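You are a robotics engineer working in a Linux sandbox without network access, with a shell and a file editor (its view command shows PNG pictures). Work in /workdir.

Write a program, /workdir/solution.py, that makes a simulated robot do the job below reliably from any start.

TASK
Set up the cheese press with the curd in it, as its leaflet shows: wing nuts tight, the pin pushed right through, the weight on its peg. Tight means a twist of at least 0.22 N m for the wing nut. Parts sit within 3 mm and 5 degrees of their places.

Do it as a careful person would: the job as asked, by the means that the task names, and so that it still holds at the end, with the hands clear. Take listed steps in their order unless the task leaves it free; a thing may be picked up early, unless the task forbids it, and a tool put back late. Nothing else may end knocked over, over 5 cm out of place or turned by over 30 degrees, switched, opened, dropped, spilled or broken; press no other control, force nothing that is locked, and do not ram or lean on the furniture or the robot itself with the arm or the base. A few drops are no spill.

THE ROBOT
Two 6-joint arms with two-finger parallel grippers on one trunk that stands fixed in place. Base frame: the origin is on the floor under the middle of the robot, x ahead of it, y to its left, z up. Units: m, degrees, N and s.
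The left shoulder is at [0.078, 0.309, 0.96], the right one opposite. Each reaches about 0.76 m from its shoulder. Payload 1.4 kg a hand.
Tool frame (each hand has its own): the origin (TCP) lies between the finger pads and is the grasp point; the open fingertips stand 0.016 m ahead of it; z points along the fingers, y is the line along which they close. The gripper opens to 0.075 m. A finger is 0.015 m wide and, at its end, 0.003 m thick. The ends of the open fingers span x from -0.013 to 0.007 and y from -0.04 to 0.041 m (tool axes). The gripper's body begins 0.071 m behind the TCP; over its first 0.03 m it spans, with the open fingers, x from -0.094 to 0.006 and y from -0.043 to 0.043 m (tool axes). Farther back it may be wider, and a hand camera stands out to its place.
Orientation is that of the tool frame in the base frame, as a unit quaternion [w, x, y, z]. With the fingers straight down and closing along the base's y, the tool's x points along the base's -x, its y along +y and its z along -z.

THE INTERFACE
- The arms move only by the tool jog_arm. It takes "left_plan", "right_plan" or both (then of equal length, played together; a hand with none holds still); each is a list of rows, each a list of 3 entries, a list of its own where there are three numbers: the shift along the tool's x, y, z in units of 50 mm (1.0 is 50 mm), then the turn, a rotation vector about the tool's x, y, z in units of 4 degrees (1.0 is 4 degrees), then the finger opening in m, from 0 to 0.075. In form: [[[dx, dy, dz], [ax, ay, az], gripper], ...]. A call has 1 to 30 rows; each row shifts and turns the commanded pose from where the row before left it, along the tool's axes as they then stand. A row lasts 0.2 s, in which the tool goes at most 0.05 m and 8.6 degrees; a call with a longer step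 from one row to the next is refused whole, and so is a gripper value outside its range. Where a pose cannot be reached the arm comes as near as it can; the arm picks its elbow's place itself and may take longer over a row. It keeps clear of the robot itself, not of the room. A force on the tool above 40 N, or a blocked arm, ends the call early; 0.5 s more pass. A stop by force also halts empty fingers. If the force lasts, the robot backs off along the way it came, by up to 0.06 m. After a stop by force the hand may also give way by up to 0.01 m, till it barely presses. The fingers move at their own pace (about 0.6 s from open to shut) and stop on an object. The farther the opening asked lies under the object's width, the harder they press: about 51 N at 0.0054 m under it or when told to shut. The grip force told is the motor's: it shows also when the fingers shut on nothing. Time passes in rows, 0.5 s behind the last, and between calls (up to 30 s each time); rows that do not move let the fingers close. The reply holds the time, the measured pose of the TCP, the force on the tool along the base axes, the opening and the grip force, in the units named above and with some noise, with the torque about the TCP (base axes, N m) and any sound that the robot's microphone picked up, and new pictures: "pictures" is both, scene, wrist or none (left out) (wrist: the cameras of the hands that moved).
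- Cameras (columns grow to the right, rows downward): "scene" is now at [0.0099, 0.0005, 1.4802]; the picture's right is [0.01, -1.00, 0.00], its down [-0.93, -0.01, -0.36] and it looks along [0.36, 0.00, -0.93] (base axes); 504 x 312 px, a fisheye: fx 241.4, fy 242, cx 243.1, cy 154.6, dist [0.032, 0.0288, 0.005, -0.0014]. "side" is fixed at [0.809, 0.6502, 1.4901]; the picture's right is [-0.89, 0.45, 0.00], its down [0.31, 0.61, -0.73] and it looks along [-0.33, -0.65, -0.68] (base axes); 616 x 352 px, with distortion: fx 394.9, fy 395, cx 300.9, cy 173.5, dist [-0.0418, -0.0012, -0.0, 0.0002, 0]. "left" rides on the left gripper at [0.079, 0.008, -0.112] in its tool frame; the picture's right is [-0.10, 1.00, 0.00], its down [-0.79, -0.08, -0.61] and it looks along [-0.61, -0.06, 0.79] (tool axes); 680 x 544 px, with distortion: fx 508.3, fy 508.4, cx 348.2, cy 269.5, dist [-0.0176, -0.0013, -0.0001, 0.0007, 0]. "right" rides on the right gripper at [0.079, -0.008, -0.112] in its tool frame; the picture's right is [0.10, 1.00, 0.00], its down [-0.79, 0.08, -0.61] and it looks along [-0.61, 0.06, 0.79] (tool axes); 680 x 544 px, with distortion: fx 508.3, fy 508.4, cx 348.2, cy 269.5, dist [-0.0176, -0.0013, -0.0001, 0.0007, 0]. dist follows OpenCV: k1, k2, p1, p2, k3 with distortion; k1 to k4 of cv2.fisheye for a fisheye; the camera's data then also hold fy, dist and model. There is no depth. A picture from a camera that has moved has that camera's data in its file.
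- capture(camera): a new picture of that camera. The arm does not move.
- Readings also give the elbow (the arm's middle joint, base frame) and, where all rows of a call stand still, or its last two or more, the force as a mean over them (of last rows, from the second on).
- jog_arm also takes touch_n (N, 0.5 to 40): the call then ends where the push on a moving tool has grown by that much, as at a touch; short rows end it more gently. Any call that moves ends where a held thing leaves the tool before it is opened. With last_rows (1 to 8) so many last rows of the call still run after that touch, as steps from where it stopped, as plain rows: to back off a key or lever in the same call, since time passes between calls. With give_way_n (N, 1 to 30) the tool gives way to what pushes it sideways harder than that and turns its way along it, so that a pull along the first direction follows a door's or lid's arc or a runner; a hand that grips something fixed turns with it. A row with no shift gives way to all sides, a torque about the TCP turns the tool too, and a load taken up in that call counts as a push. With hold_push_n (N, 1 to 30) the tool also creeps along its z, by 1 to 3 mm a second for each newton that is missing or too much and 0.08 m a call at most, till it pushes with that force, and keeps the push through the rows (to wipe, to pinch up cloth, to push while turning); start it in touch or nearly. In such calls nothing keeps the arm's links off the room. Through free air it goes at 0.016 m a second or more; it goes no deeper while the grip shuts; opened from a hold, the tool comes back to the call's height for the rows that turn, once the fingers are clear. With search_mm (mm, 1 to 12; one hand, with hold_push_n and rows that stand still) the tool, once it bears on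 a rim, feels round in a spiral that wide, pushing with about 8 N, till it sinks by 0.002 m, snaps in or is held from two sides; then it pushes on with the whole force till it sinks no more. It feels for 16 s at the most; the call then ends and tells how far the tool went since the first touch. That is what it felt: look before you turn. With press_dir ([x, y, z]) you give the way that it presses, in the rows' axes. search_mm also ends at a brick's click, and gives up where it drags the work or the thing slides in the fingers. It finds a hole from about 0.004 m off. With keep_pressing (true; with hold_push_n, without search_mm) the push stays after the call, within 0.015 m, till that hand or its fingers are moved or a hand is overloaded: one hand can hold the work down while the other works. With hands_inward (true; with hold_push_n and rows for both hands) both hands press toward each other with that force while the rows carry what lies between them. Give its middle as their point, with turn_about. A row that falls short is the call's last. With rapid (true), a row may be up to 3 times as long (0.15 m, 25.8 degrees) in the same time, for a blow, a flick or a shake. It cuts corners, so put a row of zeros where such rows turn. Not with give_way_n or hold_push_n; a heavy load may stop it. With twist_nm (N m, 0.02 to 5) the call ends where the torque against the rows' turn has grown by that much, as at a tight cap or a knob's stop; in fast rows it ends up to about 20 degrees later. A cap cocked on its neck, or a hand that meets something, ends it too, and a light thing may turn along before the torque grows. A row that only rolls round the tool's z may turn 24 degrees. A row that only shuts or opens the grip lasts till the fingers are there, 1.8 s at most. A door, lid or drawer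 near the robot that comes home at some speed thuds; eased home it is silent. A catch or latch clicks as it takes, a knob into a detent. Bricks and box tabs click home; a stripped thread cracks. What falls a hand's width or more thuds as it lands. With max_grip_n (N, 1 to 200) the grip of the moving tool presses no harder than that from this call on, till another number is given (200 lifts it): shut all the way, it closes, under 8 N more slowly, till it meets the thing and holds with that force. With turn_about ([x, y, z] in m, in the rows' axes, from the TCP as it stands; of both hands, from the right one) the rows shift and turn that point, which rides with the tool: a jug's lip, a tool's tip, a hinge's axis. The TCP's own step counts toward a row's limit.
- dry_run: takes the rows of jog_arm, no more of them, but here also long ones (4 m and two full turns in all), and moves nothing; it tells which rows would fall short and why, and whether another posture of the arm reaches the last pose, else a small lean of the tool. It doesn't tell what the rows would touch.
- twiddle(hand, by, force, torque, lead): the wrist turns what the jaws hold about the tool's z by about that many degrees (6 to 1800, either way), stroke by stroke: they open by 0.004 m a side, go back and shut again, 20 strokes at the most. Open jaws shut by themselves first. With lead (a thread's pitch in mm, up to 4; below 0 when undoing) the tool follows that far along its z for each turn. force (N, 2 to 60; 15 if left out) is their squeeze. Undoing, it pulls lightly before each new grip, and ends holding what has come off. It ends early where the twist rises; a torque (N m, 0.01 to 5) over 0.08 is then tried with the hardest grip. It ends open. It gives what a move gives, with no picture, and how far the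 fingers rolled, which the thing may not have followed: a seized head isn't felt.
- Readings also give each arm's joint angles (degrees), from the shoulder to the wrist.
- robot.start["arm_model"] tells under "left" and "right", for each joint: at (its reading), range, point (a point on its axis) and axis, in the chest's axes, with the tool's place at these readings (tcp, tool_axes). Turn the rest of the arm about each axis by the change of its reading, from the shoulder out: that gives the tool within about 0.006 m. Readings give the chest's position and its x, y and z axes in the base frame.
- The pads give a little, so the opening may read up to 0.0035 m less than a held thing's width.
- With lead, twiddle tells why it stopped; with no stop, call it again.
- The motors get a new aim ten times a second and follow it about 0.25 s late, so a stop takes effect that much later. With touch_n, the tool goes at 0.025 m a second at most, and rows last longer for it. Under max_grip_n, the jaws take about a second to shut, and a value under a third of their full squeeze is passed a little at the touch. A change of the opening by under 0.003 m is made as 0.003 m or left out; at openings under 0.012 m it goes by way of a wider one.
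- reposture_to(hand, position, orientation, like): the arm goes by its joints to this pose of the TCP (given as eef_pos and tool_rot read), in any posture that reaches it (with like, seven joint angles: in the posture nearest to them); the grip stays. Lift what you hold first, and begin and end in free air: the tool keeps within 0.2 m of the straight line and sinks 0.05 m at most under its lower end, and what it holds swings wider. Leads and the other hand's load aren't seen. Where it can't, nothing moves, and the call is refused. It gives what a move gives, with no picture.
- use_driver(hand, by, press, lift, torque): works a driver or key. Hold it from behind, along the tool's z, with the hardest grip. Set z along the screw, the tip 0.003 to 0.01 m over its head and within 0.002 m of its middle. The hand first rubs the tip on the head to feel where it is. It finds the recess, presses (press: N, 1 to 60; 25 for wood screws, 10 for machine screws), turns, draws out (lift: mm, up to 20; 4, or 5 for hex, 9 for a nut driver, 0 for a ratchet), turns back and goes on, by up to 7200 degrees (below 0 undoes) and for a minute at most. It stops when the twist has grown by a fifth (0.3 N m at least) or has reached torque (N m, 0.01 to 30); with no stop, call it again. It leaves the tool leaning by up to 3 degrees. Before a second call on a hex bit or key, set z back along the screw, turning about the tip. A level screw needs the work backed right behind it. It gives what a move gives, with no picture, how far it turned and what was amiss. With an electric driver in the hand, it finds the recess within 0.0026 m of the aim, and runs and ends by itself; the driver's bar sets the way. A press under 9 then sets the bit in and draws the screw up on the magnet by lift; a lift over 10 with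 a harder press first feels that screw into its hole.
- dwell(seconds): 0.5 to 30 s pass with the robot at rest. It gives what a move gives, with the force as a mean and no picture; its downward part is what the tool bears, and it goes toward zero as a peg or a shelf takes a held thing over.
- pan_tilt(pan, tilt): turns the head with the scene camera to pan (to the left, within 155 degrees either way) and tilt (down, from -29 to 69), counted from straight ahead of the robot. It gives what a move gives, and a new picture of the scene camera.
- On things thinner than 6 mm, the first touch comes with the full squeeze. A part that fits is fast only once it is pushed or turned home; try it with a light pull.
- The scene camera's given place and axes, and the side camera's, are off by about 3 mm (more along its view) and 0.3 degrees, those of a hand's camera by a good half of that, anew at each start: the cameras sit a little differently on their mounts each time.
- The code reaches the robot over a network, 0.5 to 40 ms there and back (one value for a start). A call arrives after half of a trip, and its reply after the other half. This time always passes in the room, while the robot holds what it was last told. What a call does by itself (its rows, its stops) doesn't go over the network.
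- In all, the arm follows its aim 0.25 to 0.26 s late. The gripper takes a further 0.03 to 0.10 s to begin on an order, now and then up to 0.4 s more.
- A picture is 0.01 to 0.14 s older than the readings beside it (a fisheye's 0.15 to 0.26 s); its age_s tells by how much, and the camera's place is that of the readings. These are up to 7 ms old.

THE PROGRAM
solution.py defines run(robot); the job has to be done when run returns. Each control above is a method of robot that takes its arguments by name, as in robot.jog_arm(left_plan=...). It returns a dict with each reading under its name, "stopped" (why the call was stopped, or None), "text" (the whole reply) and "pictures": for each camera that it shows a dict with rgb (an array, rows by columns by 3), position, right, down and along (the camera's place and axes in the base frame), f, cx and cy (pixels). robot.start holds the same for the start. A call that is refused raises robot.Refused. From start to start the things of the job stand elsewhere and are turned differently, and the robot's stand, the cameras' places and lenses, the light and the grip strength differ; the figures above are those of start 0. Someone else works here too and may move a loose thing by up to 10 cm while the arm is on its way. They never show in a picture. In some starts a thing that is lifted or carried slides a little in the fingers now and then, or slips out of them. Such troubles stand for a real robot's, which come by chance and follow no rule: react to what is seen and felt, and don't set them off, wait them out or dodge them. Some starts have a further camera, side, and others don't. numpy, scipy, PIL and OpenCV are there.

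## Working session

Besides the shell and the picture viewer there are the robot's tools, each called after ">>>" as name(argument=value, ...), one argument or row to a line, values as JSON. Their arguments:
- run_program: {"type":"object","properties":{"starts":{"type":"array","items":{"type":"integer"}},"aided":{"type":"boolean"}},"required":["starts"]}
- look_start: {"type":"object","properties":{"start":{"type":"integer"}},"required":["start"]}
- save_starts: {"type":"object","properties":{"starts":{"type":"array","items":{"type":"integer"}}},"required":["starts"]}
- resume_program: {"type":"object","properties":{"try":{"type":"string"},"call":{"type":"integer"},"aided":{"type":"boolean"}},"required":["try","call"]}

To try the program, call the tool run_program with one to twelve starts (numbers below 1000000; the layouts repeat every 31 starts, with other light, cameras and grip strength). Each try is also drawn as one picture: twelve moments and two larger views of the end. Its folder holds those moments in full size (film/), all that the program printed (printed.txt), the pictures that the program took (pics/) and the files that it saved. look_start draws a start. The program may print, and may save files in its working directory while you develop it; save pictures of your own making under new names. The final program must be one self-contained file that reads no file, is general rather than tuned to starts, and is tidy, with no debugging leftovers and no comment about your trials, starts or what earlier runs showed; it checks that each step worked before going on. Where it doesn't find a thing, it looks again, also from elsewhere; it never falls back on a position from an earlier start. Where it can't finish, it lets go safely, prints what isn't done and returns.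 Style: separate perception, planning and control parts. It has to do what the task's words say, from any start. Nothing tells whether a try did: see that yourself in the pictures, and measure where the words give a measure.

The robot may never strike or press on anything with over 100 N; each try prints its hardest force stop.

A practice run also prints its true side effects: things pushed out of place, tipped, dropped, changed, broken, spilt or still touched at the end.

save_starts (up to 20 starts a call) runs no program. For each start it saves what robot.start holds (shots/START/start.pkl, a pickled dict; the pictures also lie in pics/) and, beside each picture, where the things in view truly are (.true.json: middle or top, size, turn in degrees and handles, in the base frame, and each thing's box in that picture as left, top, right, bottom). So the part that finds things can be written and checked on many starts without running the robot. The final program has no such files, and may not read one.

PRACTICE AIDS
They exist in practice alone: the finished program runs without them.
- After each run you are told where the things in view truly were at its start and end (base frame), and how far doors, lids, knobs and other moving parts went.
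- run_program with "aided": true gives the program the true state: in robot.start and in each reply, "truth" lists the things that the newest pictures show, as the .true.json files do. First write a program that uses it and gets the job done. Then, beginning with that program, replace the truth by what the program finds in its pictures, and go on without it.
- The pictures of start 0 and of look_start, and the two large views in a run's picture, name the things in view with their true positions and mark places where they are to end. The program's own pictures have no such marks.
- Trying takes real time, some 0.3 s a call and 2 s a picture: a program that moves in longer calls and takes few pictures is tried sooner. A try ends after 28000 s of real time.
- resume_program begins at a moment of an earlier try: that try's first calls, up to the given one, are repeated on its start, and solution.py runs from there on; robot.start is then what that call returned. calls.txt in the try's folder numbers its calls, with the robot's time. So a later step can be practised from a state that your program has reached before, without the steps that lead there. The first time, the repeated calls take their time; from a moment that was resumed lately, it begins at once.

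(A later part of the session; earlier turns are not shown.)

```bash
cd /workdir && export OMP_NUM_THREADS=1 OPENBLAS_NUM_THREADS=1 && cat > tmp/e2.py <<'EOF'
import sys; sys.path.insert(0,'/workdir/dev')
from ed import *
cut('10', 'def squashed_curd', 'def symmetries', '''def squashed_curd(width):
    """The curd's shape between fingers that close along its y."""
    rim = Tube(54, 0, 40).spokes(27, 6) * [27.5, np.clip(width / 2 / MM, 20, 27), 0]
    return Shape([Hull(np.vstack([rim + Z * 2, rim + Z * 40]), "grey", 3)])


''')
sub('52', 'squashed_curd(gap + 0.002)', 'squashed_curd(gap)')
sub('70', '''    def learn(self, noise):
        """To be called''', '''    def scrub_rows(self, joints, heading, focus, way, push, sideways):
        """Rows that keep pushing along the way while a sideways force of these sizes goes round."""
        across = unit(np.cross(way, Z if abs(way[2]) < 0.7 else X))
        forces = push * way + sideways[:, None] * (rotation(way * np.arange(len(sideways))[:, None] * 60 * DEG) @ across)
        command = self.command_for(joints, heading * [0, 1, 1, 0, 0, 0])
        return [row for force in forces for row in self.rows_to(command + self.exerting(joints, force, focus))]

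    def learn(self, noise):
        """To be called''')
EOF
python tmp/e2.py; cat > dev/x_nut.py <<'EOF'
def vec(H, d):
    p = d.thing.pose(H.rig.postures()); return (carry(p, d.seat.foci).mean(0) - carry(d.pose(d.seat.depth), d.seat.foci).mean(0)) / MM
def run(robot):
    job, label, extra = begin(robot); H = job.hands; rig = job.rig
    try:
        seat = job.seats[7]; rng = np.random.default_rng(0)
        arm = job.fetch(seat); d = H.present(arm, seat); checkpoint('hover', d=d, hand=arm.hand)
        for trial, (off, push) in enumerate([(0, 2), (1.5, 2), (1.5, 3), (2.5, 2), (2.5, 3), (1.5, 1.5), (0, 3)]):
            a = rng.uniform(0, 7); o = np.array([np.cos(a), np.sin(a), 0]) * off * MM
            inside = seat.depth - 0.0007
            st = Stroke(arm.chain, d.tool(inside), -d.way(), carry(d.thing.local(), seat.foci), 0.012)
            for allowed in np.linspace(1, 1.6, 3) * MM:
                rig.stroke(arm, st, d.tool(inside), 0.008)
                if H.measure(d)[1] < allowed: break
            tool = shift(o) @ d.tool(inside)
            rig.stroke(arm, st, tool); heading = arm.heading.copy()
            say('TRIAL', off, push, o / MM, 'at', vec(H, d))
            for size in np.arange(0.9, 3.6, 0.4):
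                rig.send(arm, arm.scrub_rows(arm.reaching(tool), heading, carry(tool, st.focus), -d.way(), push, np.linspace(size, size + 0.4, 12)))
                v = vec(H, d); say('  scrub %.1f' % size, v, np.array(rig.reading[arm.hand + '_wrist_force']))
                if v[2] < -2.5: break
            rig.send(arm, arm.scrub_rows(arm.reaching(tool), heading, carry(tool, st.focus), -d.way(), push, np.linspace(size, 0.5, 12)))
            H.measure(d); say('  END', vec(H, d))
            if trial == 6: break
            rig.glide(arm, d.tool(seat.depth + 0.015), 0.005)
        checkpoint('in', d=d, hand=arm.hand)
        for _ in range(4):
            lift = d.errors(rig.postures())[0]
            rig.sway(arm, d.tool(lift), d.tool(lift - 0.008), 0.002); H.measure(d); say(rig.reading[arm.hand + '_mean force'])
        checkpoint('down', d=d, hand=arm.hand)
    except Trouble as e:
        say('TROUBLE', e, job.rig.reading.get('text', '')[:150])
EOF
sed -i "s/ turn {st.turn\/DEG} lag {(arm.aim - arm.posture.read)\/DEG}//" dev/harness.py
./build.sh dev/harness.py dev/x_nut.py && python dev/dry.py /workdir/runs/015_start2/ck_*_6bridge.pkl 2>&1 | tail
```

```text
--- 2: t 849 cpu 2 done 7
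```

>>> resume_program(
  try="015_start2",
  call=360,
)

```text
start 2: the program ran to its end; ended at 761 s after 17 calls; force stops 0; side effects: press nut is still touched; picture: runs/026_start2/film.png
truly, at the start (base frame, m): cheese press base middle [0.475, 0.031, 0.817], turned 2.0 degrees; whey dish middle [0.524, 0.464, 0.758], turned 95.0 degrees; cheese mould middle [0.442, 0.224, 0.776], turned -3.0 degrees; cheese curd middle [0.389, 0.327, 0.77], turned -45.0 degrees; round follower middle [0.28, 0.191, 0.763], turned -31.0 degrees; press pillar middle [0.369, 0.4, 0.796], turned -106.0 degrees; press pillar middle [0.279, 0.333, 0.796], turned -66.0 degrees; press bridge middle [0.536, -0.339, 0.78], turned 92.0 degrees; press plunger middle [0.597, 0.189, 0.769], turned 9.0 degrees; press lever middle [0.605, -0.324, 0.769], turned 79.0 degrees; pivot pin middle [0.316, -0.29, 0.754], turned -75.0 degrees; iron weight middle [0.326, -0.423, 0.764], turned 152.0 degrees; wing nut middle [0.457, -0.232, 0.759], turned 20.0 degrees; wing nut middle [0.445, -0.376, 0.759], turned -7.0 degrees; curd board middle [0.431, 0.321, 0.753], turned -87.0 degrees; lever board middle [0.472, -0.322, 0.745], turned -88.0 degrees
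truly, at the end (base frame, m): cheese press base middle [0.372, 0.073, 0.817], turned 7.0 degrees; whey dish middle [0.337, 0.071, 0.777], turned 43.0 degrees; cheese mould middle [0.336, 0.072, 0.798], turned -45.0 degrees; round follower middle [0.337, 0.072, 0.828], turned -40.0 degrees; press pillar middle [0.424, 0.08, 0.814], turned -143.0 degrees; press pillar middle [0.25, 0.057, 0.814], turned -131.0 degrees; press bridge middle [0.337, 0.069, 0.89], turned 7.0 degrees; press plunger middle [0.597, 0.189, 0.769], turned 9.0 degrees; press lever middle [0.605, -0.324, 0.769], turned 79.0 degrees; pivot pin middle [0.316, -0.29, 0.754], turned -75.0 degrees; iron weight middle [0.326, -0.423, 0.764], turned 152.0 degrees; wing nut middle [0.249, 0.06, 0.92], turned 158.0 degrees; wing nut middle [0.445, -0.376, 0.759], turned -7.0 degrees; curd board middle [0.431, 0.321, 0.753], turned -87.0 degrees
resume /workdir/runs/015_start2/ck_727.3_6bridge.pkl 727.3 off 0.2 mm
736   v1 nut fit 0.56/0.48 moved [ 0. -0.  0.]
736 inspect nut True at [ 460.7 -229.9  758.9] yaw 21.3 tilt 0.0
736 plan nut right pinch 1 cost 4.1 tilt 0
741   v2 nut fit 0.58 moved [-0.  -0.1 -0. ]
743     stroke 28 miss [ 0.2 -0.3  1.4]
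743   v3 nut fit 0.57 moved [ 0.1 -0.1 -0. ]
746     stroke 0 miss [0.5 0.9 0.1]
746   v4 nut fit 0.58 moved [ 0.2 -0.  -0. ]
746   reach True miss [-0.6  0.6 -0.3]
749   grip right gap 16.0 force 21.7
751   v5 nut fit 0.54 moved [ 1.8  1.5 -0.7]
756   v6 nut fit 0.56 lift 44.4/19 aside 1.0 tilt 0.3 inhand [-0.5  0.4 -1.2][-0.9 -5.5  0.6]
761 TROUBLE the left arm stopped: out of reach t: 761.1
left_eef_pos: [0.3066, 0.2098, 0.9664]
left_tool_rot: [0.232, 0.641, 0.702, -0.207]
left_wrist_force: [4.3, 0.9, 1.7]
left_wrist_torque: [0.0
```

```bash
cd /workdir && cat > tmp/lastcall.py <<'EOF'
import sys,glob,os
d=sorted(glob.glob(f'/workdir/runs/{sys.argv[1]}*'))[-1]
print(os.listdir(d)); print(open(d+'/calls.txt').read()[-200:])
EOF
python tmp/lastcall.py 026; python - <<'EOF'
import pickle
s=pickle.load(open('/workdir/shots/2/start.pkl','rb')); print(s['text'][:1500]); print(s.keys()); print(s['arm_model']['left'])
EOF
```

```text
['v005.pkl', 'film', 'calls.txt', 'solution.py', 'v001.pkl', 'v003.pkl', 'v004.pkl', 'v002.pkl', 'printed.txt', 'pics', 'v006.pkl', 'film.png']
368 743.4 s capture
369 745.8 s jog_arm
370 745.8 s capture
371 748.6 s jog_arm
372 750.8 s jog_arm
373 750.8 s capture
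374 756.0 s jog_arm
375 756.0 s capture
376 757.6 s jog_arm
377 761.1 s jog_arm

t: 0.0
left_eef_pos: [0.3391, 0.2012, 0.9665]
left_tool_rot: [0.001, 0.005, 1.0, -0.007]
left_wrist_force: [-0.4, 0.7, -0.9]
left_wrist_torque: [-0.01, 0.02, 0.0]
left_finger_gap: 0.0752
left_gripper_force: 0.0
left_joint angles: [16.7, 14.2, 0.0, 91.6, 73.9, 89.3, 16.1]
left_elbow: [0.1411, 0.276, 1.216]
right_eef_pos: [0.3044, -0.1309, 1.0043]
right_tool_rot: [-0.004, -0.007, 1.0, 0.003]
right_wrist_force: [-0.3, -0.5, -0.4]
right_wrist_torque: [-0.01, 0.0, 0.01]
right_finger_gap: 0.0752
right_gripper_force: 0.1
right_joint angles: [30.1, 14.3, 0.0, 83.0, 82.9, 89.4, 29.3]
right_elbow: [0.1339, -0.2571, 1.2161]
chest position: [0.0, 0.0, 0.96]
chest axes: [[1.0, -0.0002, 0.0], [0.0002, 1.0, 0.0], [0.0, 0.0, 1.0]]
head pan, tilt: [-15.2, 64.5]
dict_keys(['stopped', 'text', 't', 'left_eef_pos', 'left_tool_rot', 'left_wrist_force', 'left_wrist_torque', 'left_finger_gap', 'left_gripper_force', 'left_joint angles', 'left_elbow', 'right_eef_pos', 'right_tool_rot', 'right_wrist_force', 'right_wrist_torque', 'right_finger_gap', 'right_gripper_force', 'right_joint angles', 'right_elbow', 'chest position', 'chest axes', 'head pan, tilt', 'pictures', 'arm_model'])
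{'at': [16.7, 14.19, 0.0, 91.63, 73.91, 89.26, 16.14], 'range': [[-148.0, 173.0], [-88.0, 118.0], [0.0, 0.0], [2.0, 175.0], [-88.0, 88.0], [2.0, 178.0], [-118.0, 118.0]], 'point': [[0.06, 0.3, -0.0409], [0.0791, 0.2942, 0.0], [0.0791, 0.2942, 0.0], [0.1411, 0.2756, 0.2559], [0.3826, 0.2032, 0.2469], [0.4207, 0.1918, 0.1731], [0.3829, 0.2026, 0.1376]], 'axis': [[0.0, 0.0, -1.0], [0.2874, 0.9578, 0.0], [0.0, 0.0, 0.0], [0.2874, 0.9578, 0.0], [0.2874, 0.9578, 0.0], [0.9578, -0.2874, 0.0048], [-0.0009, 0.0138, 0.9999]], 'slides': [False, False, False, False, False, False, False], 'tcp': [0.3391, 0.2012, 0.0066], 'tool_axes': [[-1.0, 0.0098, -0.001], [0.0099, 0.9999, -0.0138], [0.0009, -0.0138, -0.9999]]}
```

View /workdir/runs/026_start2/film.png

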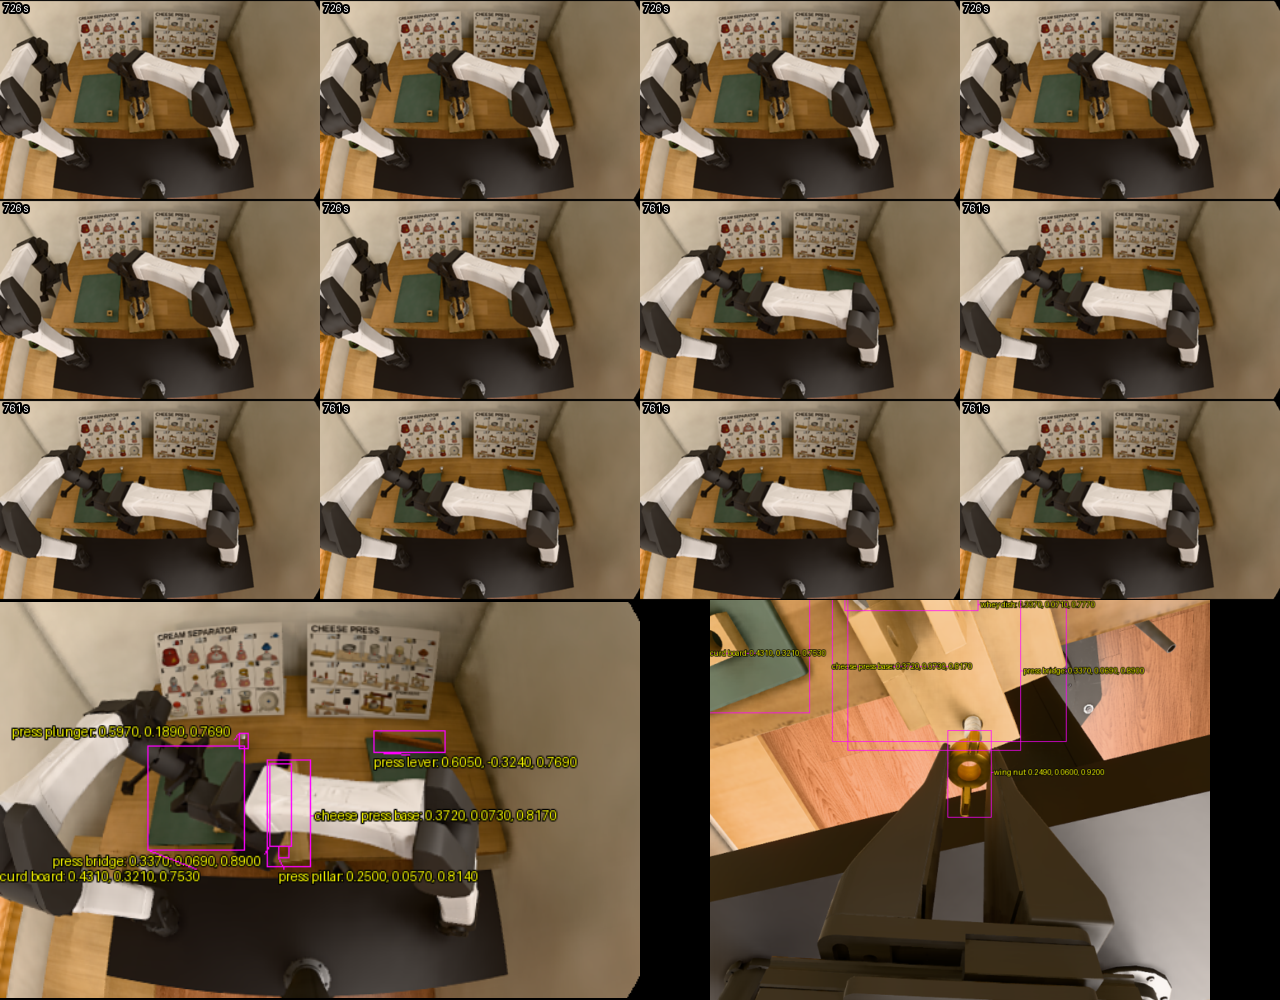

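```bash
cd /workdir && export OMP_NUM_THREADS=1 OPENBLAS_NUM_THREADS=1 && cat > tmp/e3.py <<'EOF'
import sys; sys.path.insert(0,'/workdir/dev')
from ed import *
sub('dev/harness.py', """            notes = [l for l in r.get('text', '').split('\\n') if l.split(':')[0] not in r and l.strip()]
""", """            notes = [l for l in r.get('text', '').split('\\n') if (l.split(':')[0] not in r or isinstance(r[l.split(':')[0]], str)) and l.strip()]
""")
sub('80', '''                self.move(arm, joints)
                return True
''', '''                try:
                    self.move(arm, joints)
                    return True
                except Trouble:
                    self.park(arm)
''')
EOF
python tmp/e3.py; ./build.sh dev/harness.py dev/x_nut.py && python dev/dry.py /workdir/runs/015_start2/ck_*_6bridge.pkl 2>&1 | tail
```

```text
--- 2: t 849 cpu 2 done 7
```

>>> resume_program(
  try="015_start2",
  call=360,
)

```text
start 2: the program ran to its end; ended at 769 s after 25 calls; force stops 0; side effects: press nut is still touched; picture: runs/027_start2/film.png
truly, at the start (base frame, m): cheese press base middle [0.475, 0.031, 0.817], turned 2.0 degrees; whey dish middle [0.524, 0.464, 0.758], turned 95.0 degrees; cheese mould middle [0.442, 0.224, 0.776], turned -3.0 degrees; cheese curd middle [0.389, 0.327, 0.77], turned -45.0 degrees; round follower middle [0.28, 0.191, 0.763], turned -31.0 degrees; press pillar middle [0.369, 0.4, 0.796], turned -106.0 degrees; press pillar middle [0.279, 0.333, 0.796], turned -66.0 degrees; press bridge middle [0.536, -0.339, 0.78], turned 92.0 degrees; press plunger middle [0.597, 0.189, 0.769], turned 9.0 degrees; press lever middle [0.605, -0.324, 0.769], turned 79.0 degrees; pivot pin middle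 [0.316, -0.29, 0.754], turned -75.0 degrees; iron weight middle [0.326, -0.423, 0.764], turned 152.0 degrees; wing nut middle [0.457, -0.232, 0.759], turned 20.0 degrees; wing nut middle [0.445, -0.376, 0.759], turned -7.0 degrees; curd board middle [0.431, 0.321, 0.753], turned -87.0 degrees; lever board middle [0.472, -0.322, 0.745], turned -88.0 degrees
truly, at the end (base frame, m): cheese press base middle [0.372, 0.073, 0.817], turned 7.0 degrees; whey dish middle [0.337, 0.071, 0.777], turned 43.0 degrees; cheese mould middle [0.336, 0.072, 0.798], turned -45.0 degrees; round follower middle [0.338, 0.072, 0.828], turned -40.0 degrees; press pillar middle [0.424, 0.08, 0.814], turned -143.0 degrees; press pillar middle [0.25, 0.057, 0.814], turned -131.0 degrees; press bridge middle [0.337, 0.069, 0.89], turned 7.0 degrees; press plunger middle [0.597, 0.189, 0.769], turned 9.0 degrees; press lever middle [0.605, -0.324, 0.769], turned 79.0 degrees; pivot pin middle [0.316, -0.29, 0.754], turned -75.0 degrees; iron weight middle [0.326, -0.423, 0.764], turned 152.0 degrees; wing nut middle [0.249, 0.058, 0.902], turned 157.0 degrees; wing nut middle [0.445, -0.376, 0.759], turned -7.0 degrees; curd board middle [0.431, 0.321, 0.753], turned -87.0 degrees
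resume /workdir/runs/015_start2/ck_727.3_6bridge.pkl 727.3 off 0.2 mm
736   v1 nut fit 0.57/0.47 moved [-0. -0.  0.]
736 inspect nut True at [ 460.8 -229.8  758.9] yaw 21.4 tilt 0.0
736 plan nut right pinch 1 cost 4.1 tilt 0
741   v2 nut fit 0.56 moved [ 0.  -0.2 -0. ]
743     stroke 28 miss [ 0.9 -0.7  1.8]
743   v3 nut fit 0.56 moved [ 0. -0. -0.]
746     stroke 0 miss [-0.1  0.8 -0.6]
746   v4 nut fit 0.59 moved [0.1 0.  0. ]
746   reach True miss [-0.1  0.7  0.6]
748   grip right gap 16.0 force 21.8
751   v5 nut fit 0.52 moved [ 0.7  1.1 -3.6]
756   v6 nut fit 0.61 lift 45.7/19 aside 2.5 tilt 3.1 inhand [1.4 0.5 0.4][-0.9 -4.9  0.4]
761   v7 nut fit 0.28/0.55 lift 34.2/19 aside 1.1 tilt 0.1 inhand [ 2.1  0.4 -0.6][-0.8 -5.  -0. ]
763 == CK hover call 380 cpu 6
765     stroke 8 miss [-0.  -0.5 -3.4]
765   v8 nut fit 0.31/0.53 lift 22.8/19 aside 0.3 tilt 1.9 inhand [ 1.9  0.4 -0.4][-0.9 -4.6 -0.1]
768     stroke 0 miss [0.2 1.2 0.2]
768 TRIAL 0 2 [-0. -0.  0.] at [ 0.2  1.2 -0.5]
768   NOTE jog_arm right hand out of reach, approached as far as the arm can: row 1 (row 1: the arm would meet the other arm; short by 0.008 m and 2.0 degrees)
769 TROUBLE the right arm stopped: out of reach t: 768.9
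left_eef_pos: [0.2787, 0.1693, 0.9316]
left_tool_rot: [0.164, 0.609, 0.698, -0.34]
left_wrist_force: [2.2, 0.8, 2.1]
left_wrist_torque: [0.14
```

```bash
cd /workdir && export OMP_NUM_THREADS=1 OPENBLAS_NUM_THREADS=1 && cat > dev/x_guard.py <<'EOF'
import re
def run(robot):
    job, label, extra = begin(robot); H = job.hands; rig = job.rig; raw = rig.robot._r
    rng = np.random.default_rng(0); log = []
    L, R = H.arms['left'], H.arms['right']
    H.park(L)
    def probe(arm, other, n):
        pts = np.vstack([other.chain.balls(other.joints())[0], carry(other.tool(), np.array([[0, 0, 0], [-0.04, 0, -0.08], [0.07, 0, -0.11]] * 3))])
        done = 0
        while done < n:
            tgt = pts[rng.integers(len(pts))]
            way = unit(rng.normal(size=3) * [1, 0.6, 0.6] + Y * arm.limb.side * 0.8)
            ax = tool_axes(*(rng.uniform([-150, -40, -45], [150, 60, 45]) * DEG))
            ref = rng.uniform([-0.05, 0, -0.15], [0.07, 0, 0])
            poses = pose_of(ax, tgt - ax @ ref + way * np.linspace(0.27, 0.03, 25)[:, None])
            q = arm.reckoned.solve(poses)
            if arm.chain.spare(q).min() < 4 * DEG or poses[:, 2, 3].min() < 0.8: continue
            steps = inverse(np.concatenate([arm.command_pose[None], poses[:-1]])) @ poses
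            rows = [[(s[:3, 3] / 0.05).tolist(), (rotation_vector(s) / (4 * DEG)).tolist(), 0.075 if arm is L else 0] for s in steps]
            r = raw.dry_run(**{arm.hand + '_plan': rows}); done += 1
            log.append((arm.hand, q, other.posture.read.copy(), r['text']))
            if done < 3: print(r['text'][:500])
    probe(L, R, 300)
    pickle.dump(log, open('guard.pkl', 'wb'))
EOF
./build.sh dev/harness.py dev/x_guard.py; ./ck 027
```

```text
027_start2 hover:380
```

>>> resume_program(
  try="027_start2",
  call=380,
)

```text
start 2: the program ran to its end; ended at 780 s after 301 calls; force stops 0; side effects: press nut is still touched; picture: runs/028_start2/film.png
truly, at the start (base frame, m): cheese press base middle [0.475, 0.031, 0.817], turned 2.0 degrees; whey dish middle [0.524, 0.464, 0.758], turned 95.0 degrees; cheese mould middle [0.442, 0.224, 0.776], turned -3.0 degrees; cheese curd middle [0.389, 0.327, 0.77], turned -45.0 degrees; round follower middle [0.28, 0.191, 0.763], turned -31.0 degrees; press pillar middle [0.369, 0.4, 0.796], turned -106.0 degrees; press pillar middle [0.279, 0.333, 0.796], turned -66.0 degrees; press bridge middle [0.536, -0.339, 0.78], turned 92.0 degrees; press plunger middle [0.597, 0.189, 0.769], turned 9.0 degrees; press lever middle [0.605, -0.324, 0.769], turned 79.0 degrees; pivot pin middle [0.316, -0.29, 0.754], turned -75.0 degrees; iron weight middle [0.326, -0.423, 0.764], turned 152.0 degrees; wing nut middle [0.457, -0.232, 0.759], turned 20.0 degrees; wing nut middle [0.445, -0.376, 0.759], turned -7.0 degrees; curd board middle [0.431, 0.321, 0.753], turned -87.0 degrees; lever board middle [0.472, -0.322, 0.745], turned -88.0 degrees
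truly, at the end (base frame, m): cheese press base middle [0.372, 0.073, 0.817], turned 7.0 degrees; whey dish middle [0.337, 0.071, 0.777], turned 43.0 degrees; cheese mould middle [0.336, 0.072, 0.798], turned -45.0 degrees; round follower middle [0.337, 0.072, 0.828], turned -40.0 degrees; press pillar middle [0.424, 0.08, 0.814], turned -143.0 degrees; press pillar middle [0.25, 0.057, 0.814], turned -131.0 degrees; press bridge middle [0.337, 0.069, 0.89], turned 7.0 degrees; press plunger middle [0.597, 0.189, 0.769], turned 9.0 degrees; press lever middle [0.605, -0.324, 0.769], turned 79.0 degrees; pivot pin middle [0.316, -0.29, 0.754], turned -75.0 degrees; iron weight middle [0.326, -0.423, 0.764], turned 152.0 degrees; wing nut middle [0.25, 0.058, 0.919], turned 158.0 degrees; wing nut middle [0.445, -0.376, 0.759], turned -7.0 degrees; curd board middle [0.431, 0.321, 0.753], turned -87.0 degrees
resume /workdir/runs/027_start2/ck_763.1_hover.pkl 763.1 off 0.2 mm
left hand would fall short: row 20, 21, 22, 23, 24, 25 (row 20: the arm would meet the other arm; short by 0.008 m and 0.0 degrees; no clear posture reaches the last pose from here; it does with the tool turned by [-10.0, 11.0, -3.0] degrees about the base axes)
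left hand would fall short: row 1, 2, 3, 4, 5, 6, 7, 8, 9, 10, 11, 12, 13, 14, 15, 16, 17, 18, 19, 20, 21, 22, 23, 24, 25 (row 1: the arm would meet the robot's body; short by 0.221 m and 64.0 degrees; no clear posture reaches the last pose from here; it does with the tool turned by [-21.0, -17.0, -13.0] degrees about the base axes)
```

```bash
cd /workdir && export OMP_NUM_THREADS=1 OPENBLAS_NUM_THREADS=1 && cat > tmp/gd.py <<'EOF'
import sys,re; sys.path.insert(0,'/workdir/dev')
from hlib import *
from scipy.optimize import minimize
from collections import Counter
log=pickle.load(open('/workdir/runs/028_start2/guard.pkl','rb'))
st=pickle.load(open('/workdir/shots/2/start.pkl','rb')); C={h:Chain(st,h) for h in HANDS}
hit=[];free=[];body=[]
cnt=Counter()
for h,q,o,t in log:
    m=re.search(r'\(row (\d+): ([^;]*);',t)
    if not m: free+=list(q[::2]); cnt['none']+=1; continue
    k=int(m[1]); cnt[(m[2],k>1)]+=1
    if k>1:
        free+=list(q[:k-1][::-2])
        (hit if 'other arm' in m[2] else body).append(q[k-1])
print(cnt); hit,free,body=map(np.array,(hit,free,body)); o=log[0][2]
def pts(c,q,hp):
    return np.concatenate([c.balls(q)[0],carry(c.tool(q),hp)],-2)
hp=np.array([[0,0,0],[-0.02,0,-0.04],[-0.044,0,-0.08],[-0.044,0,-0.13],[0.075,0,-0.11]])
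A=pts(C['right'],o,hp)
def D(q): return norm(pts(C['left'],q,hp)[:,:,None]-A[None,None])
dh,df=D(hit),D(free)
print('hit min dist pct',np.percentile(dh.min((1,2)),[0,10,50,90,100])/MM,'free',np.percentile(df.min((1,2)),[0,1,10])/MM)
def gap(r,d): return (d-r[:,None]-r[None]).min((1,2))
f=lambda r:np.sum(np.maximum(gap(r,dh),0)**2)*10+np.sum(np.minimum(gap(r,df),0)**2)+1e-3*np.sum((r-0.05)**2)
r=minimize(f,np.full(len(A),0.05),method='Powell',options=dict(maxiter=20)).x
print(r/MM,np.percentile(gap(r,dh),[0,10,50,90,100])/MM,np.percentile(gap(r,df),[0,1,10])/MM)
for q in body: P=pts(C['left'],q,hp); print(q/DEG,P[:,0].min()/MM,P[np.argmin(P[:,0])]/MM, np.argmin(P[:,0]))
EOF
python tmp/gd.py | head -40
```

```text
Counter({('the arm would meet the other arm', True): 160, ("the arm would meet the robot's body", False): 59, ('the arm would meet the other arm', False): 50, 'none': 16, ('joint 4 at its end (1 is at the shoulder)', False): 10, ("the arm would meet the robot's body", True): 4, ("the arm can't take that pose from this posture", False): 1})
hit min dist pct [  7.   36.5  76.4 114.9 147.4] free [12.9 30.8 60.3]
[79.  43.5 18.   9.5 28.8 63.8 45.2 53.8 32.8 17.8 23.1 71.9 17.9] [-71.8 -40.5  -9.3   7.6  33.9] [-67.9 -41.6 -10.7]
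[ -5.1 -61.  153.2  41.2  55.4 -28.2] -150.0686690013519 [-150.1  281.3 1088. ] 0
[-13.9 -82.1 148.3  62.9  65.3 -40.4] -174.40651059137446 [-174.4  242.   996.4] 0
[-13.7 -44.5 147.4  44.2  52.6 -24.9] -100.29764163816178 [-100.3  260.9 1148.3] 0
[ -3.2 -61.7 141.   66.2  64.7 -31.4] -152.031075774819 [-152.   288.  1085.3] 0
```

```bash
cd /workdir && export OMP_NUM_THREADS=1 OPENBLAS_NUM_THREADS=1 && cat >> tmp/gd.py <<'EOF'
print('-----')
def skel(c,q):
    L=c.links(q); w=carry(c.rest_pose,c.wrist_in_tool)
    K=[carry(L[...,1,:,:],c.points[1]),carry(L[...,1,:,:],c.points[2]),carry(L[...,2,:,:],c.points[3]),carry(L[...,3,:,:],w),c.tool(q)[...,:3,3]]
    t=np.linspace(0,1,9)[:,None]
    return np.stack([a[...,None,:]+(b-a)[...,None,:]*t for a,b in zip(K,K[1:])],-3)
A=skel(C['right'],o)
def D(q): return norm(skel(C['left'],q)[:,:,:,None,None]-A).min((2,4))
dh,df=D(hit),D(free)
print('free min per pair\n',df.min(0)/MM)
g=dh-df.min(0); print(np.percentile(g.min((1,2)),[0,10,50,90,97,100])/MM)
print(np.percentile(dh.min((1,2)),[0,10,50,90,97,100])/MM)
for i in np.argsort(-dh.min((1,2)))[:8]: print(hit[i]/DEG,np.unravel_index(dh[i].argmin(),(4,4)),dh[i].min()/MM)
EOF
python tmp/gd.py | sed -n '/-----/,$p'
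```

```text
-----
free min per pair
 [[337.8 124.4 124.4 153.9]
 [259.1  64.5  64.5  95.6]
 [242.4  74.5  74.5  76.8]
 [226.3  72.1  72.1  19. ]]
[ -9.    5.4  35.1  62.3  82.9 101.4]
[ 32.7  67.1 104.2 133.2 150.9 173.5]
[ 19.8 -22.2 100.4  55.  113.6  69.5] (np.int64(3), np.int64(1)) 173.51097588787388
[20.   0.6 95.2 57.4 96.1 31.6] (np.int64(1), np.int64(1)) 172.82450155733744
[ 15.4 -21.6 116.6  52.8 114.2  52.9] (np.int64(2), np.int64(1)) 170.73509748078763
[ 18.5   1.4 106.1  59.   94.3  34.2] (np.int64(3), np.int64(3)) 157.31779555367183
[30.6  8.5 76.2 64.6 98.3 24.6] (np.int64(1), np.int64(1)) 154.0440970531412
[ 25.   12.2  84.5  70.4 103.4  24.7] (np.int64(1), np.int64(1)) 150.02199366603705
[ 36.4 -38.2 127.   75.2  88.4   2.3] (np.int64(3), np.int64(2)) 149.84139749525983
[ 20.9 -46.6 132.8  49.7  89.7  13.9] (np.int64(3), np.int64(3)) 145.71505483239798
```

```bash
cd /workdir && export OMP_NUM_THREADS=1 OPENBLAS_NUM_THREADS=1 && cat > tmp/e4.py <<'EOF'
import sys; sys.path.insert(0,'/workdir/dev')
from ed import *
sub('15', '''    def spare(self''', '''    def knots(self, joints):
        """Points along the arm from the elbow to the fingers, and its camera."""
        on_hand = np.array([[0, 0, 0], [-0.044, 0, -0.08], [-0.044, 0, -0.13], [0.075, 0, -0.11]])
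        return np.concatenate([self.balls(joints)[0], carry(self.tool(joints), on_hand)], axis=-2)

    def spare(self''')
sub('50', "self.other_balls = other.limb.chain.balls(joints)[0].reshape(-1, 3)", "self.other_knots = other.limb.chain.knots(joints).reshape(-1, 3)")
sub('50', """        self.bodies = [(*body, 1) for tool in other.limb.chain.tool(joints) for body in hand_bodies(tool, other.gap)]
        self.bodies += [(t.shape, t.pose(postures), self.nearer if t in close or t.kind in FLAT else 1)
                        for t in scene.things if t.parent != hand and t not in without]
""", """        self.bodies = [(t.shape, t.pose(postures), self.nearer if t in close or t.kind in FLAT else 1)
                       for t in scene.things if t.parent != hand and t not in without]
""")
cut('50', "        tools = self.chain.tool(joints)\n        outer", "        beside", """        apart = norm(self.chain.knots(joints)[..., None, :] - self.other_knots).min(axis=(-1, -2)) - 0.135
""")
EOF
python tmp/e4.py; ./build.sh dev/harness.py dev/x_nut.py && python dev/dry.py /workdir/runs/015_start2/ck_*_6bridge.pkl 2>&1 | tail; cat > tmp/t.py <<'EOF'
import sys; sys.path.insert(0,'/workdir/dev')
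from hlib import *
job,_,e=undump(glob.glob('/workdir/runs/027_start2/ck*')[0]); a,b=job.rig.arms.values()
D=norm(a.chain.knots(a.joints())[:,None]-b.chain.knots(b.joints())); print(D.min(),np.unravel_index(D.argmin(),D.shape))
EOF
python tmp/t.py
```

```text
  NO VIEWPOINT
--- 2: t 845 cpu 2 done 7
0.12044531884854784 (np.int64(8), np.int64(8))
```

>>> resume_program(
  try="015_start2",
  call=360,
)

```text
start 2: the program crashed; ended at 884 s after 86 calls; force stops 0; side effects: press nut is still touched; picture: runs/029_start2/film.png
truly, at the start (base frame, m): cheese press base middle [0.475, 0.031, 0.817], turned 2.0 degrees; whey dish middle [0.524, 0.464, 0.758], turned 95.0 degrees; cheese mould middle [0.442, 0.224, 0.776], turned -3.0 degrees; cheese curd middle [0.389, 0.327, 0.77], turned -45.0 degrees; round follower middle [0.28, 0.191, 0.763], turned -31.0 degrees; press pillar middle [0.369, 0.4, 0.796], turned -106.0 degrees; press pillar middle [0.279, 0.333, 0.796], turned -66.0 degrees; press bridge middle [0.536, -0.339, 0.78], turned 92.0 degrees; press plunger middle [0.597, 0.189, 0.769], turned 9.0 degrees; press lever middle [0.605, -0.324, 0.769], turned 79.0 degrees; pivot pin middle [0.316, -0.29, 0.754], turned -75.0 degrees; iron weight middle [0.326, -0.423, 0.764], turned 152.0 degrees; wing nut middle [0.457, -0.232, 0.759], turned 20.0 degrees; wing nut middle [0.445, -0.376, 0.759], turned -7.0 degrees; curd board middle [0.431, 0.321, 0.753], turned -87.0 degrees; lever board middle [0.472, -0.322, 0.745], turned -88.0 degrees
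truly, at the end (base frame, m): cheese press base middle [0.371, 0.074, 0.817], turned 7.0 degrees; whey dish middle [0.336, 0.072, 0.777], turned 43.0 degrees; cheese mould middle [0.336, 0.072, 0.798], turned -45.0 degrees; round follower middle [0.337, 0.072, 0.828], turned -40.0 degrees; press pillar middle [0.423, 0.081, 0.814], turned -144.0 degrees; press pillar middle [0.249, 0.059, 0.814], turned -131.0 degrees; press bridge middle [0.336, 0.07, 0.89], turned 7.0 degrees; press plunger middle [0.597, 0.189, 0.769], turned 9.0 degrees; press lever middle [0.605, -0.324, 0.769], turned 79.0 degrees; pivot pin middle [0.316, -0.29, 0.754], turned -75.0 degrees; iron weight middle [0.326, -0.423, 0.764], turned 152.0 degrees; wing nut middle [0.249, 0.059, 0.892], turned 156.0 degrees; wing nut middle [0.445, -0.376, 0.759], turned -7.0 degrees; curd board middle [0.431, 0.321, 0.753], turned -87.0 degrees
crub 2.5 [ 8.6 -7.1 -1.1] [0.1 4.6 0.5]
828   scrub 2.9 [  5.3 -13.   -2.2] [2.2 4.8 0.1]
831   scrub 3.3 [ 12.1 -14.   -1.9] [ 0.5  1.4 -1.1]
834   v17 nut fit 0.57 lift 14.9/19 aside 7.9 tilt 2.2 inhand [0.9 0.5 1.5][-1.2 -6.5 -1.5]
834   END [ 0.7 -7.9 -4.1]
838     stroke 8 miss [ 1.7 -0.9  0.1]
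838   v18 nut fit 0.58 lift 24.6/19 aside 2.8 tilt 3.2 inhand [0.  0.5 2.1][-1.2 -4.6 -1.7]
840     stroke 8 miss [-0.2  0.5  0.2]
840   v19 nut fit 0.58 lift 27.0/19 aside 1.0 tilt 1.0 inhand [0.9 0.5 1.6][-1.1 -6.7 -1.5]
843     stroke 0 miss [-0.3  0.3 -0.3]
843 TRIAL 2.5 3 [ 2.1 -1.4  0. ] at [ 1.8 -1.1 -1. ]
846   scrub 0.9 [ 0.4 -1.6 -3.1] [1.1 6.1 1.6]
849   v20 nut fit 0.55 lift 15.8/19 aside 0.7 tilt 2.4 inhand [-0.3  0.5  2.3][-1.3 -4.  -1.7]
849   END [-0.2 -0.7 -3.2]
853     stroke 8 miss [-0.9 -0.6 -0.5]
853   v21 nut fit 0.56 lift 26.4/19 aside 1.7 tilt 2.4 inhand [0.8 0.6 1.7][-1.  -7.  -1.4]
856     stroke 8 miss [0.6 0.8 0. ]
856   v22 nut fit 0.60 lift 27.0/19 aside 1.4 tilt 1.7 inhand [1.1 0.5 1.2][-1.  -6.6 -1.3]
858     stroke 8 miss [-0.6  0.1  0.5]
858   v23 nut fit 0.60 lift 27.3/19 aside 0.9 tilt 0.9 inhand [1.5 0.5 0.8][-0.8 -7.3 -1.1]
860     stroke 0 miss [0.  0.1 0. ]
860 TRIAL 1.5 1.5 [1.5 0.2 0. ] at [ 1.5  0.2 -0.7]
863   scrub 0.9 [ 0.6 -0.6 -3.2] [0.7 6.4 1. ]
866   v24 nut fit 0.52 lift 13.5/19 aside 1.0 tilt 3.0 inhand [-0.2  0.6  2.1][-1.2 -3.8 -1.5]
866   END [-0.7 -0.6 -5.5]
871     stroke 8 miss [-0.4  0.   0.6]
871   v25 nut fit 0.58 lift 27.5/19 aside 0.3 tilt 2.5 inhand [0.9 0.7 1.7][-0.6 -7.1 -0.7]
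873     stroke 0 miss [ 0.  -0.6 -1.1]
873 TRIAL 0 3 [-0. -0.  0.] at [ 0.  -0.6 -1.8]
876   scrub 0.9 [-1.1 -0.7 -4.6] [1.  5.5 0.6]
879   v26 nut fit 0.53 lift 13.5/19 aside 1.7 tilt 2.6 inhand [-0.1  0.6  2.2][-1.2 -4.3 -1.6]
879   END [-1.7 -0.  -5.5]
881 == CK in call 444 cpu 11
884   v27 nut fit 0.56 lift 4.2/19 aside 1.5 tilt 6.2 inhand [1.  0.3 2.7][ -1.7 -10.5  -0.5]
Traceback (most recent call last):
  File "solution.py", line 2410, in run
    rig.sway(arm, d.tool(lift), d.tool(lift - 0.008), 0.002); H.measure(d); say(rig.reading[arm.hand + '_mean force'])
                                                                                ~~~~~~~~~~~^^^^^^^^^^^^^^^^^^^^^^^^^^
KeyError: 'right_mean force'
```

```bash
cd /workdir && export OMP_NUM_THREADS=1 OPENBLAS_NUM_THREADS=1 && cut -c1-125 runs/029_start2/printed.txt | sed -n '10,62p'; python dev/hv.py 029 7:25 8:25 26:25 27:25
```

```text
746   reach True miss [0.6 0.9 0.2]
749   grip right gap 16.0 force 22.0
751   v5 nut fit 0.55 moved [ 0.4  0.9 -3.4]
756   v6 nut fit 0.57 lift 46.1/19 aside 1.6 tilt 0.2 inhand [1.3 0.5 0.8][-0.6 -5.1  0.5]
758   NO VIEWPOINT
758   v7 nut fit 0.57 lift 29.8/19 aside 0.7 tilt 0.3 inhand [0.7 0.6 1.8][-0.7 -5.1  0.2]
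759 == CK hover call 378 cpu 6
761     stroke 8 miss [-0.3 -0.5 -3.9]
761   v8 nut fit 0.56 lift 22.9/19 aside 1.3 tilt 1.9 inhand [0.7 0.6 1.7][-1.  -5.2  0.4]
764     stroke 8 miss [ 0.6  1.1 -0.9]
764   v9 nut fit 0.59 lift 25.2/19 aside 1.0 tilt 1.6 inhand [0.5 0.6 2. ][-1. -5. -0.]
766     stroke 0 miss [-0.1 -0.4 -0.5]
766 TRIAL 0 2 [-0. -0.  0.] at [-0.1 -0.4 -1.2]
769   scrub 0.9 [-0.2 -1.3 -3.5] [1.8 5.5 0.1]
772   v10 nut fit 0.54 lift 15.2/19 aside 1.8 tilt 4.4 inhand [-0.6  0.7  1.9][-1.3 -0.3  0.1]
772   END [-1.4 -1.  -3.8]
776     stroke 8 miss [-1.  -0.5 -0.6]
776   v11 nut fit 0.57 lift 26.3/19 aside 1.5 tilt 3.2 inhand [0.6 0.6 1.5][-1.  -4.4  0.3]
779     stroke 8 miss [-0.5 -0.2 -0.1]
779   v12 nut fit 0.56 lift 25.4/19 aside 0.4 tilt 2.1 inhand [-0.   0.7  2.1][-0.8 -3.3  0.1]
781     stroke 0 miss [1.2 0.2 0.3]
781 TRIAL 1.5 2 [-0.5  1.4  0. ] at [ 0.7  1.6 -0.4]
784   scrub 0.9 [ 0.2  0.7 -2.8] [1.8 5.  1.6]
787   v13 nut fit 0.53 lift 15.1/19 aside 1.6 tilt 1.5 inhand [0.4 0.5 1.9][-1.2 -4.  -0. ]
787   END [-1.6 -0.1 -3.9]
792     stroke 8 miss [0.5 0.6 0. ]
792   v14 nut fit 0.58 lift 26.9/19 aside 0.4 tilt 0.8 inhand [0.7 0.6 1.7][-1.  -5.3  0.2]
794     stroke 0 miss [ 0.1 -0.5  1. ]
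794 TRIAL 1.5 3 [1.4 0.4 0. ] at [ 1.6 -0.1  0.3]
797   scrub 0.9 [ 0.6 -0.6 -2.4] [0.7 5.8 2.5]
800   scrub 1.3 [ 0.9 -0.8 -2.8] [-0.3  4.1  0.6]
803   v15 nut fit 0.54 lift 15.3/19 aside 2.0 tilt 4.4 inhand [-0.8  0.7  2. ][-1.1 -0.2  0.2]
803   END [-1.5 -1.4 -3.7]
807     stroke 8 miss [-0.1  0.2 -0.4]
807   v16 nut fit 0.57 lift 26.8/19 aside 0.5 tilt 4.0 inhand [0.8 0.5 1.3][-1.2 -5.   0.2]
810     stroke 0 miss [ 0.4 -0.2 -0.4]
810 TRIAL 2.5 2 [2.5 0.3 0. ] at [ 2.9  0.1 -1.1]
813   scrub 0.9 [ 2.5 -0.8 -1.8] [2.2 6.9 2. ]
816   scrub 1.3 [ 3.7 -2.5 -1.7] [1.1 3.1 0.2]
819   scrub 1.7 [ 6.7 -3.8 -0.8] [0.6 3.8 0.5]
822   scrub 2.1 [ 8.1 -4.1 -0.6] [0.7 2.2 0.1]
825   scrub 2.5 [ 8.6 -7.1 -1.1] [0.1 4.6 0.5]
828   scrub 2.9 [  5.3 -13.   -2.2] [2.2 4.8 0.1]
831   scrub 3.3 [ 12.1 -14.   -1.9] [ 0.5  1.4 -1.1]
834   v17 nut fit 0.57 lift 14.9/19 aside 7.9 tilt 2.2 inhand [0.9 0.5 1.5][-1.2 -6.5 -1.5]
834   END [ 0.7 -7.9 -4.1]
838     stroke 8 miss [ 1.7 -0.9  0.1]
838   v18 nut fit 0.58 lift 24.6/19 aside 2.8 tilt 3.2 inhand [0.  0.5 2.1][-1.2 -4.6 -1.7]
840     stroke 8 miss [-0.2  0.5  0.2]
840   v19 nut fit 0.58 lift 27.0/19 aside 1.0 tilt 1.0 inhand [0.9 0.5 1.6][-1.1 -6.7 -1.5]
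843     stroke 0 miss [-0.3  0.3 -0.3]
843 TRIAL 2.5 3 [ 2.1 -1.4  0. ] at [ 1.8 -1.1 -1. ]
846   scrub 0.9 [ 0.4 -1.6 -3.1] [1.1 6.1 1.6]
```

View /workdir/tmp/a.png

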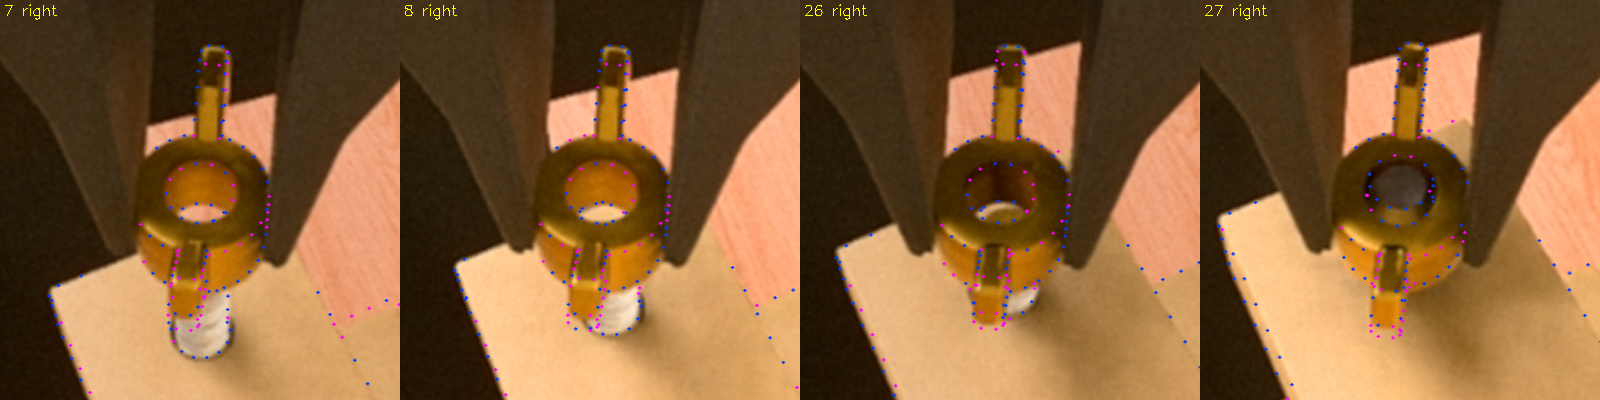

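```bash
cd /workdir && export OMP_NUM_THREADS=1 OPENBLAS_NUM_THREADS=1 && N=4 S=380 python dev/hv.py 027 1:22 7:22 && cp tmp/a.png tmp/b.png && RAW=1 N=4 S=380 python dev/hv.py 027 1:22 7:22 && python - <<'EOF'
import cv2,numpy as np
a=cv2.imread('/workdir/tmp/b.png');b=cv2.imread('/workdir/tmp/a.png')
cv2.imwrite('/workdir/tmp/a.png',np.vstack([a,b]))
EOF
cat tmp/dims.py | head -50; python - <<'EOF'
import json,glob
for t in json.load(open(glob.glob('/workdir/shots/2/pics/*scene.true.json')[0])):
    if 'nut' in str(t): print(t)
EOF
```

```text
"""dims.py kind: coordinate search of a shape's sizes over many found things"""
from sv import *
import lib,importlib
def hexa(r,h): return Hull([(r*np.cos(a),r*np.sin(a),z) for a in np.arange(6)*60*DEG for z in (0,h)],'brass')
B={'lever':(dict(w=7,h=22,pd=7,ph=38,px=95,hx=-103,hz=11,hd=6.4),lambda w,h,pd,ph,px,hx,hz,hd:Shape([box(both(115),both(w),(0,h),'red'),Tube(pd,h,ph,at=(px,0,0))],[Tube(hd,-w,w,at=(hx,0,hz),axis=Y)],step=2)),
 'weight':(dict(d=44,h=28,b=9),lambda d,h,b:Shape([Tube(d,0,h,'dark',bore=b)],step=2)),
 'pin':(dict(r=9.3,h=18,d=6,l=37),lambda r,h,d,l:Shape([hexa(r,h),Tube(d,-l,0,'brass')],step=2)),
 'plunger':(dict(d=13.8,l=48,D=22,s=3),lambda d,l,D,s:Shape([Tube(d,0,l,'grey'),Tube(D,l,58,'grey',soft=s)],step=2)),
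 'dish':(dict(D=100,b=95,f=3,R=73,r=69,h=8,H=18),lambda D,b,f,R,r,h,H:Shape([Tube(D,0,H,'grey',bore=b),Tube(b,0,f,'grey'),Tube(R,f,h,'grey',bore=r)],step=4)),
 'curd':(dict(D=54,h=40,s=3),lambda D,h,s:Shape([Tube(D,0,h,'grey',soft=s)])),
 'follower':(dict(D=58,h=12,d=28,H=26,s=.8),lambda D,h,d,H,s:Shape([Tube(D,0,h,'red',soft=s),Tube(d,h,H,'red',soft=s)],step=3)),
 'mould':(dict(D=67,b=59.8,H=52,f=4),lambda D,b,H,f:Shape([Tube(D,0,H,'grey',bore=b),Tube(60,0,f,'grey')],step=4)),
 'pillar':(dict(D=26,H=92,b=9.2),lambda D,H,b:Shape([Tube(D,0,H,'red',bore=b)],step=2)),
 'holder':(dict(a=15,h=16,d=15),lambda a,h,d:Shape([box(both(a),both(a),(0,h),'pale')],[Tube(d,0,h)],step=2)),
}
def nut(D,h,b,z0,x1,z1,z2,x3,z3,z4,t):
    o=((7,z0),(x1,z1),(x1,z2),(x3,z3),(7,z4))
    return Shape([Tube(D,0,h,'brass',bore=b)]+[Hull([(s*x,y,z) for x,z in o for y in both(t)],'brass') for s in(1,-1)],step=1.5)
B['nut']=(dict(D=17,h=11,b=8.2,z0=3.5,x1=18.3,z1=12,z2=16.5,x3=14.5,z3=17.8,z4=10.5,t=1.7),nut)
def fit(kind,data,steps=(1,.5,.25)):
    P,make=B[kind]; P=dict(P)
    def total(sh):
        a=b=0
        for t,V,others in data:
            t.shape=sh
            for m in matches_of(V,[t],others,3): a+=m.weights@np.max(m.clear*np.exp(-0.5*(m.offsets/0.9)**2),axis=1); b+=m.weights.sum()
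        return a/b
    for st in steps:
        sh=make(**P)
        for t,V,others in data: t.shape=sh; t.assume(t.pose(),FREE); adjust(V,[t],[t.error],others,(4,3))
        best=total(sh)
        for k in P:
            for sg in(1,-1):
                while True:
                    Q=dict(P); Q[k]=round(Q[k]+sg*st,2); v=total(make(**Q))
                    if v<=best or Q[k]<=0 and k=='s': break
                    P,best=Q,v
    print(kind,len(data),'%.2f'%best,P,flush=True)
if __name__=='__main__':
    kinds=sys.argv[1:]; D={k:[] for k in kinds}
    for s in (6,8,9,12,14,20,1,2,16,21):
        start,sc,views=found(s)
        for k in kinds:
            for t in sc.all(k):
                ms=sorted(matches_of(views[1:],[t],sc.things,3),key=lambda m:-m.weights.sum())[:3]
                if support(ms)>0.45: D[k].append((t,[m.view for m in ms],[o for o in sc.things if o is not t and o.kind not in('board',)and norm(o.middle()-t.middle())<0.15]))
    for k in kinds: fit(k,D[k])
```

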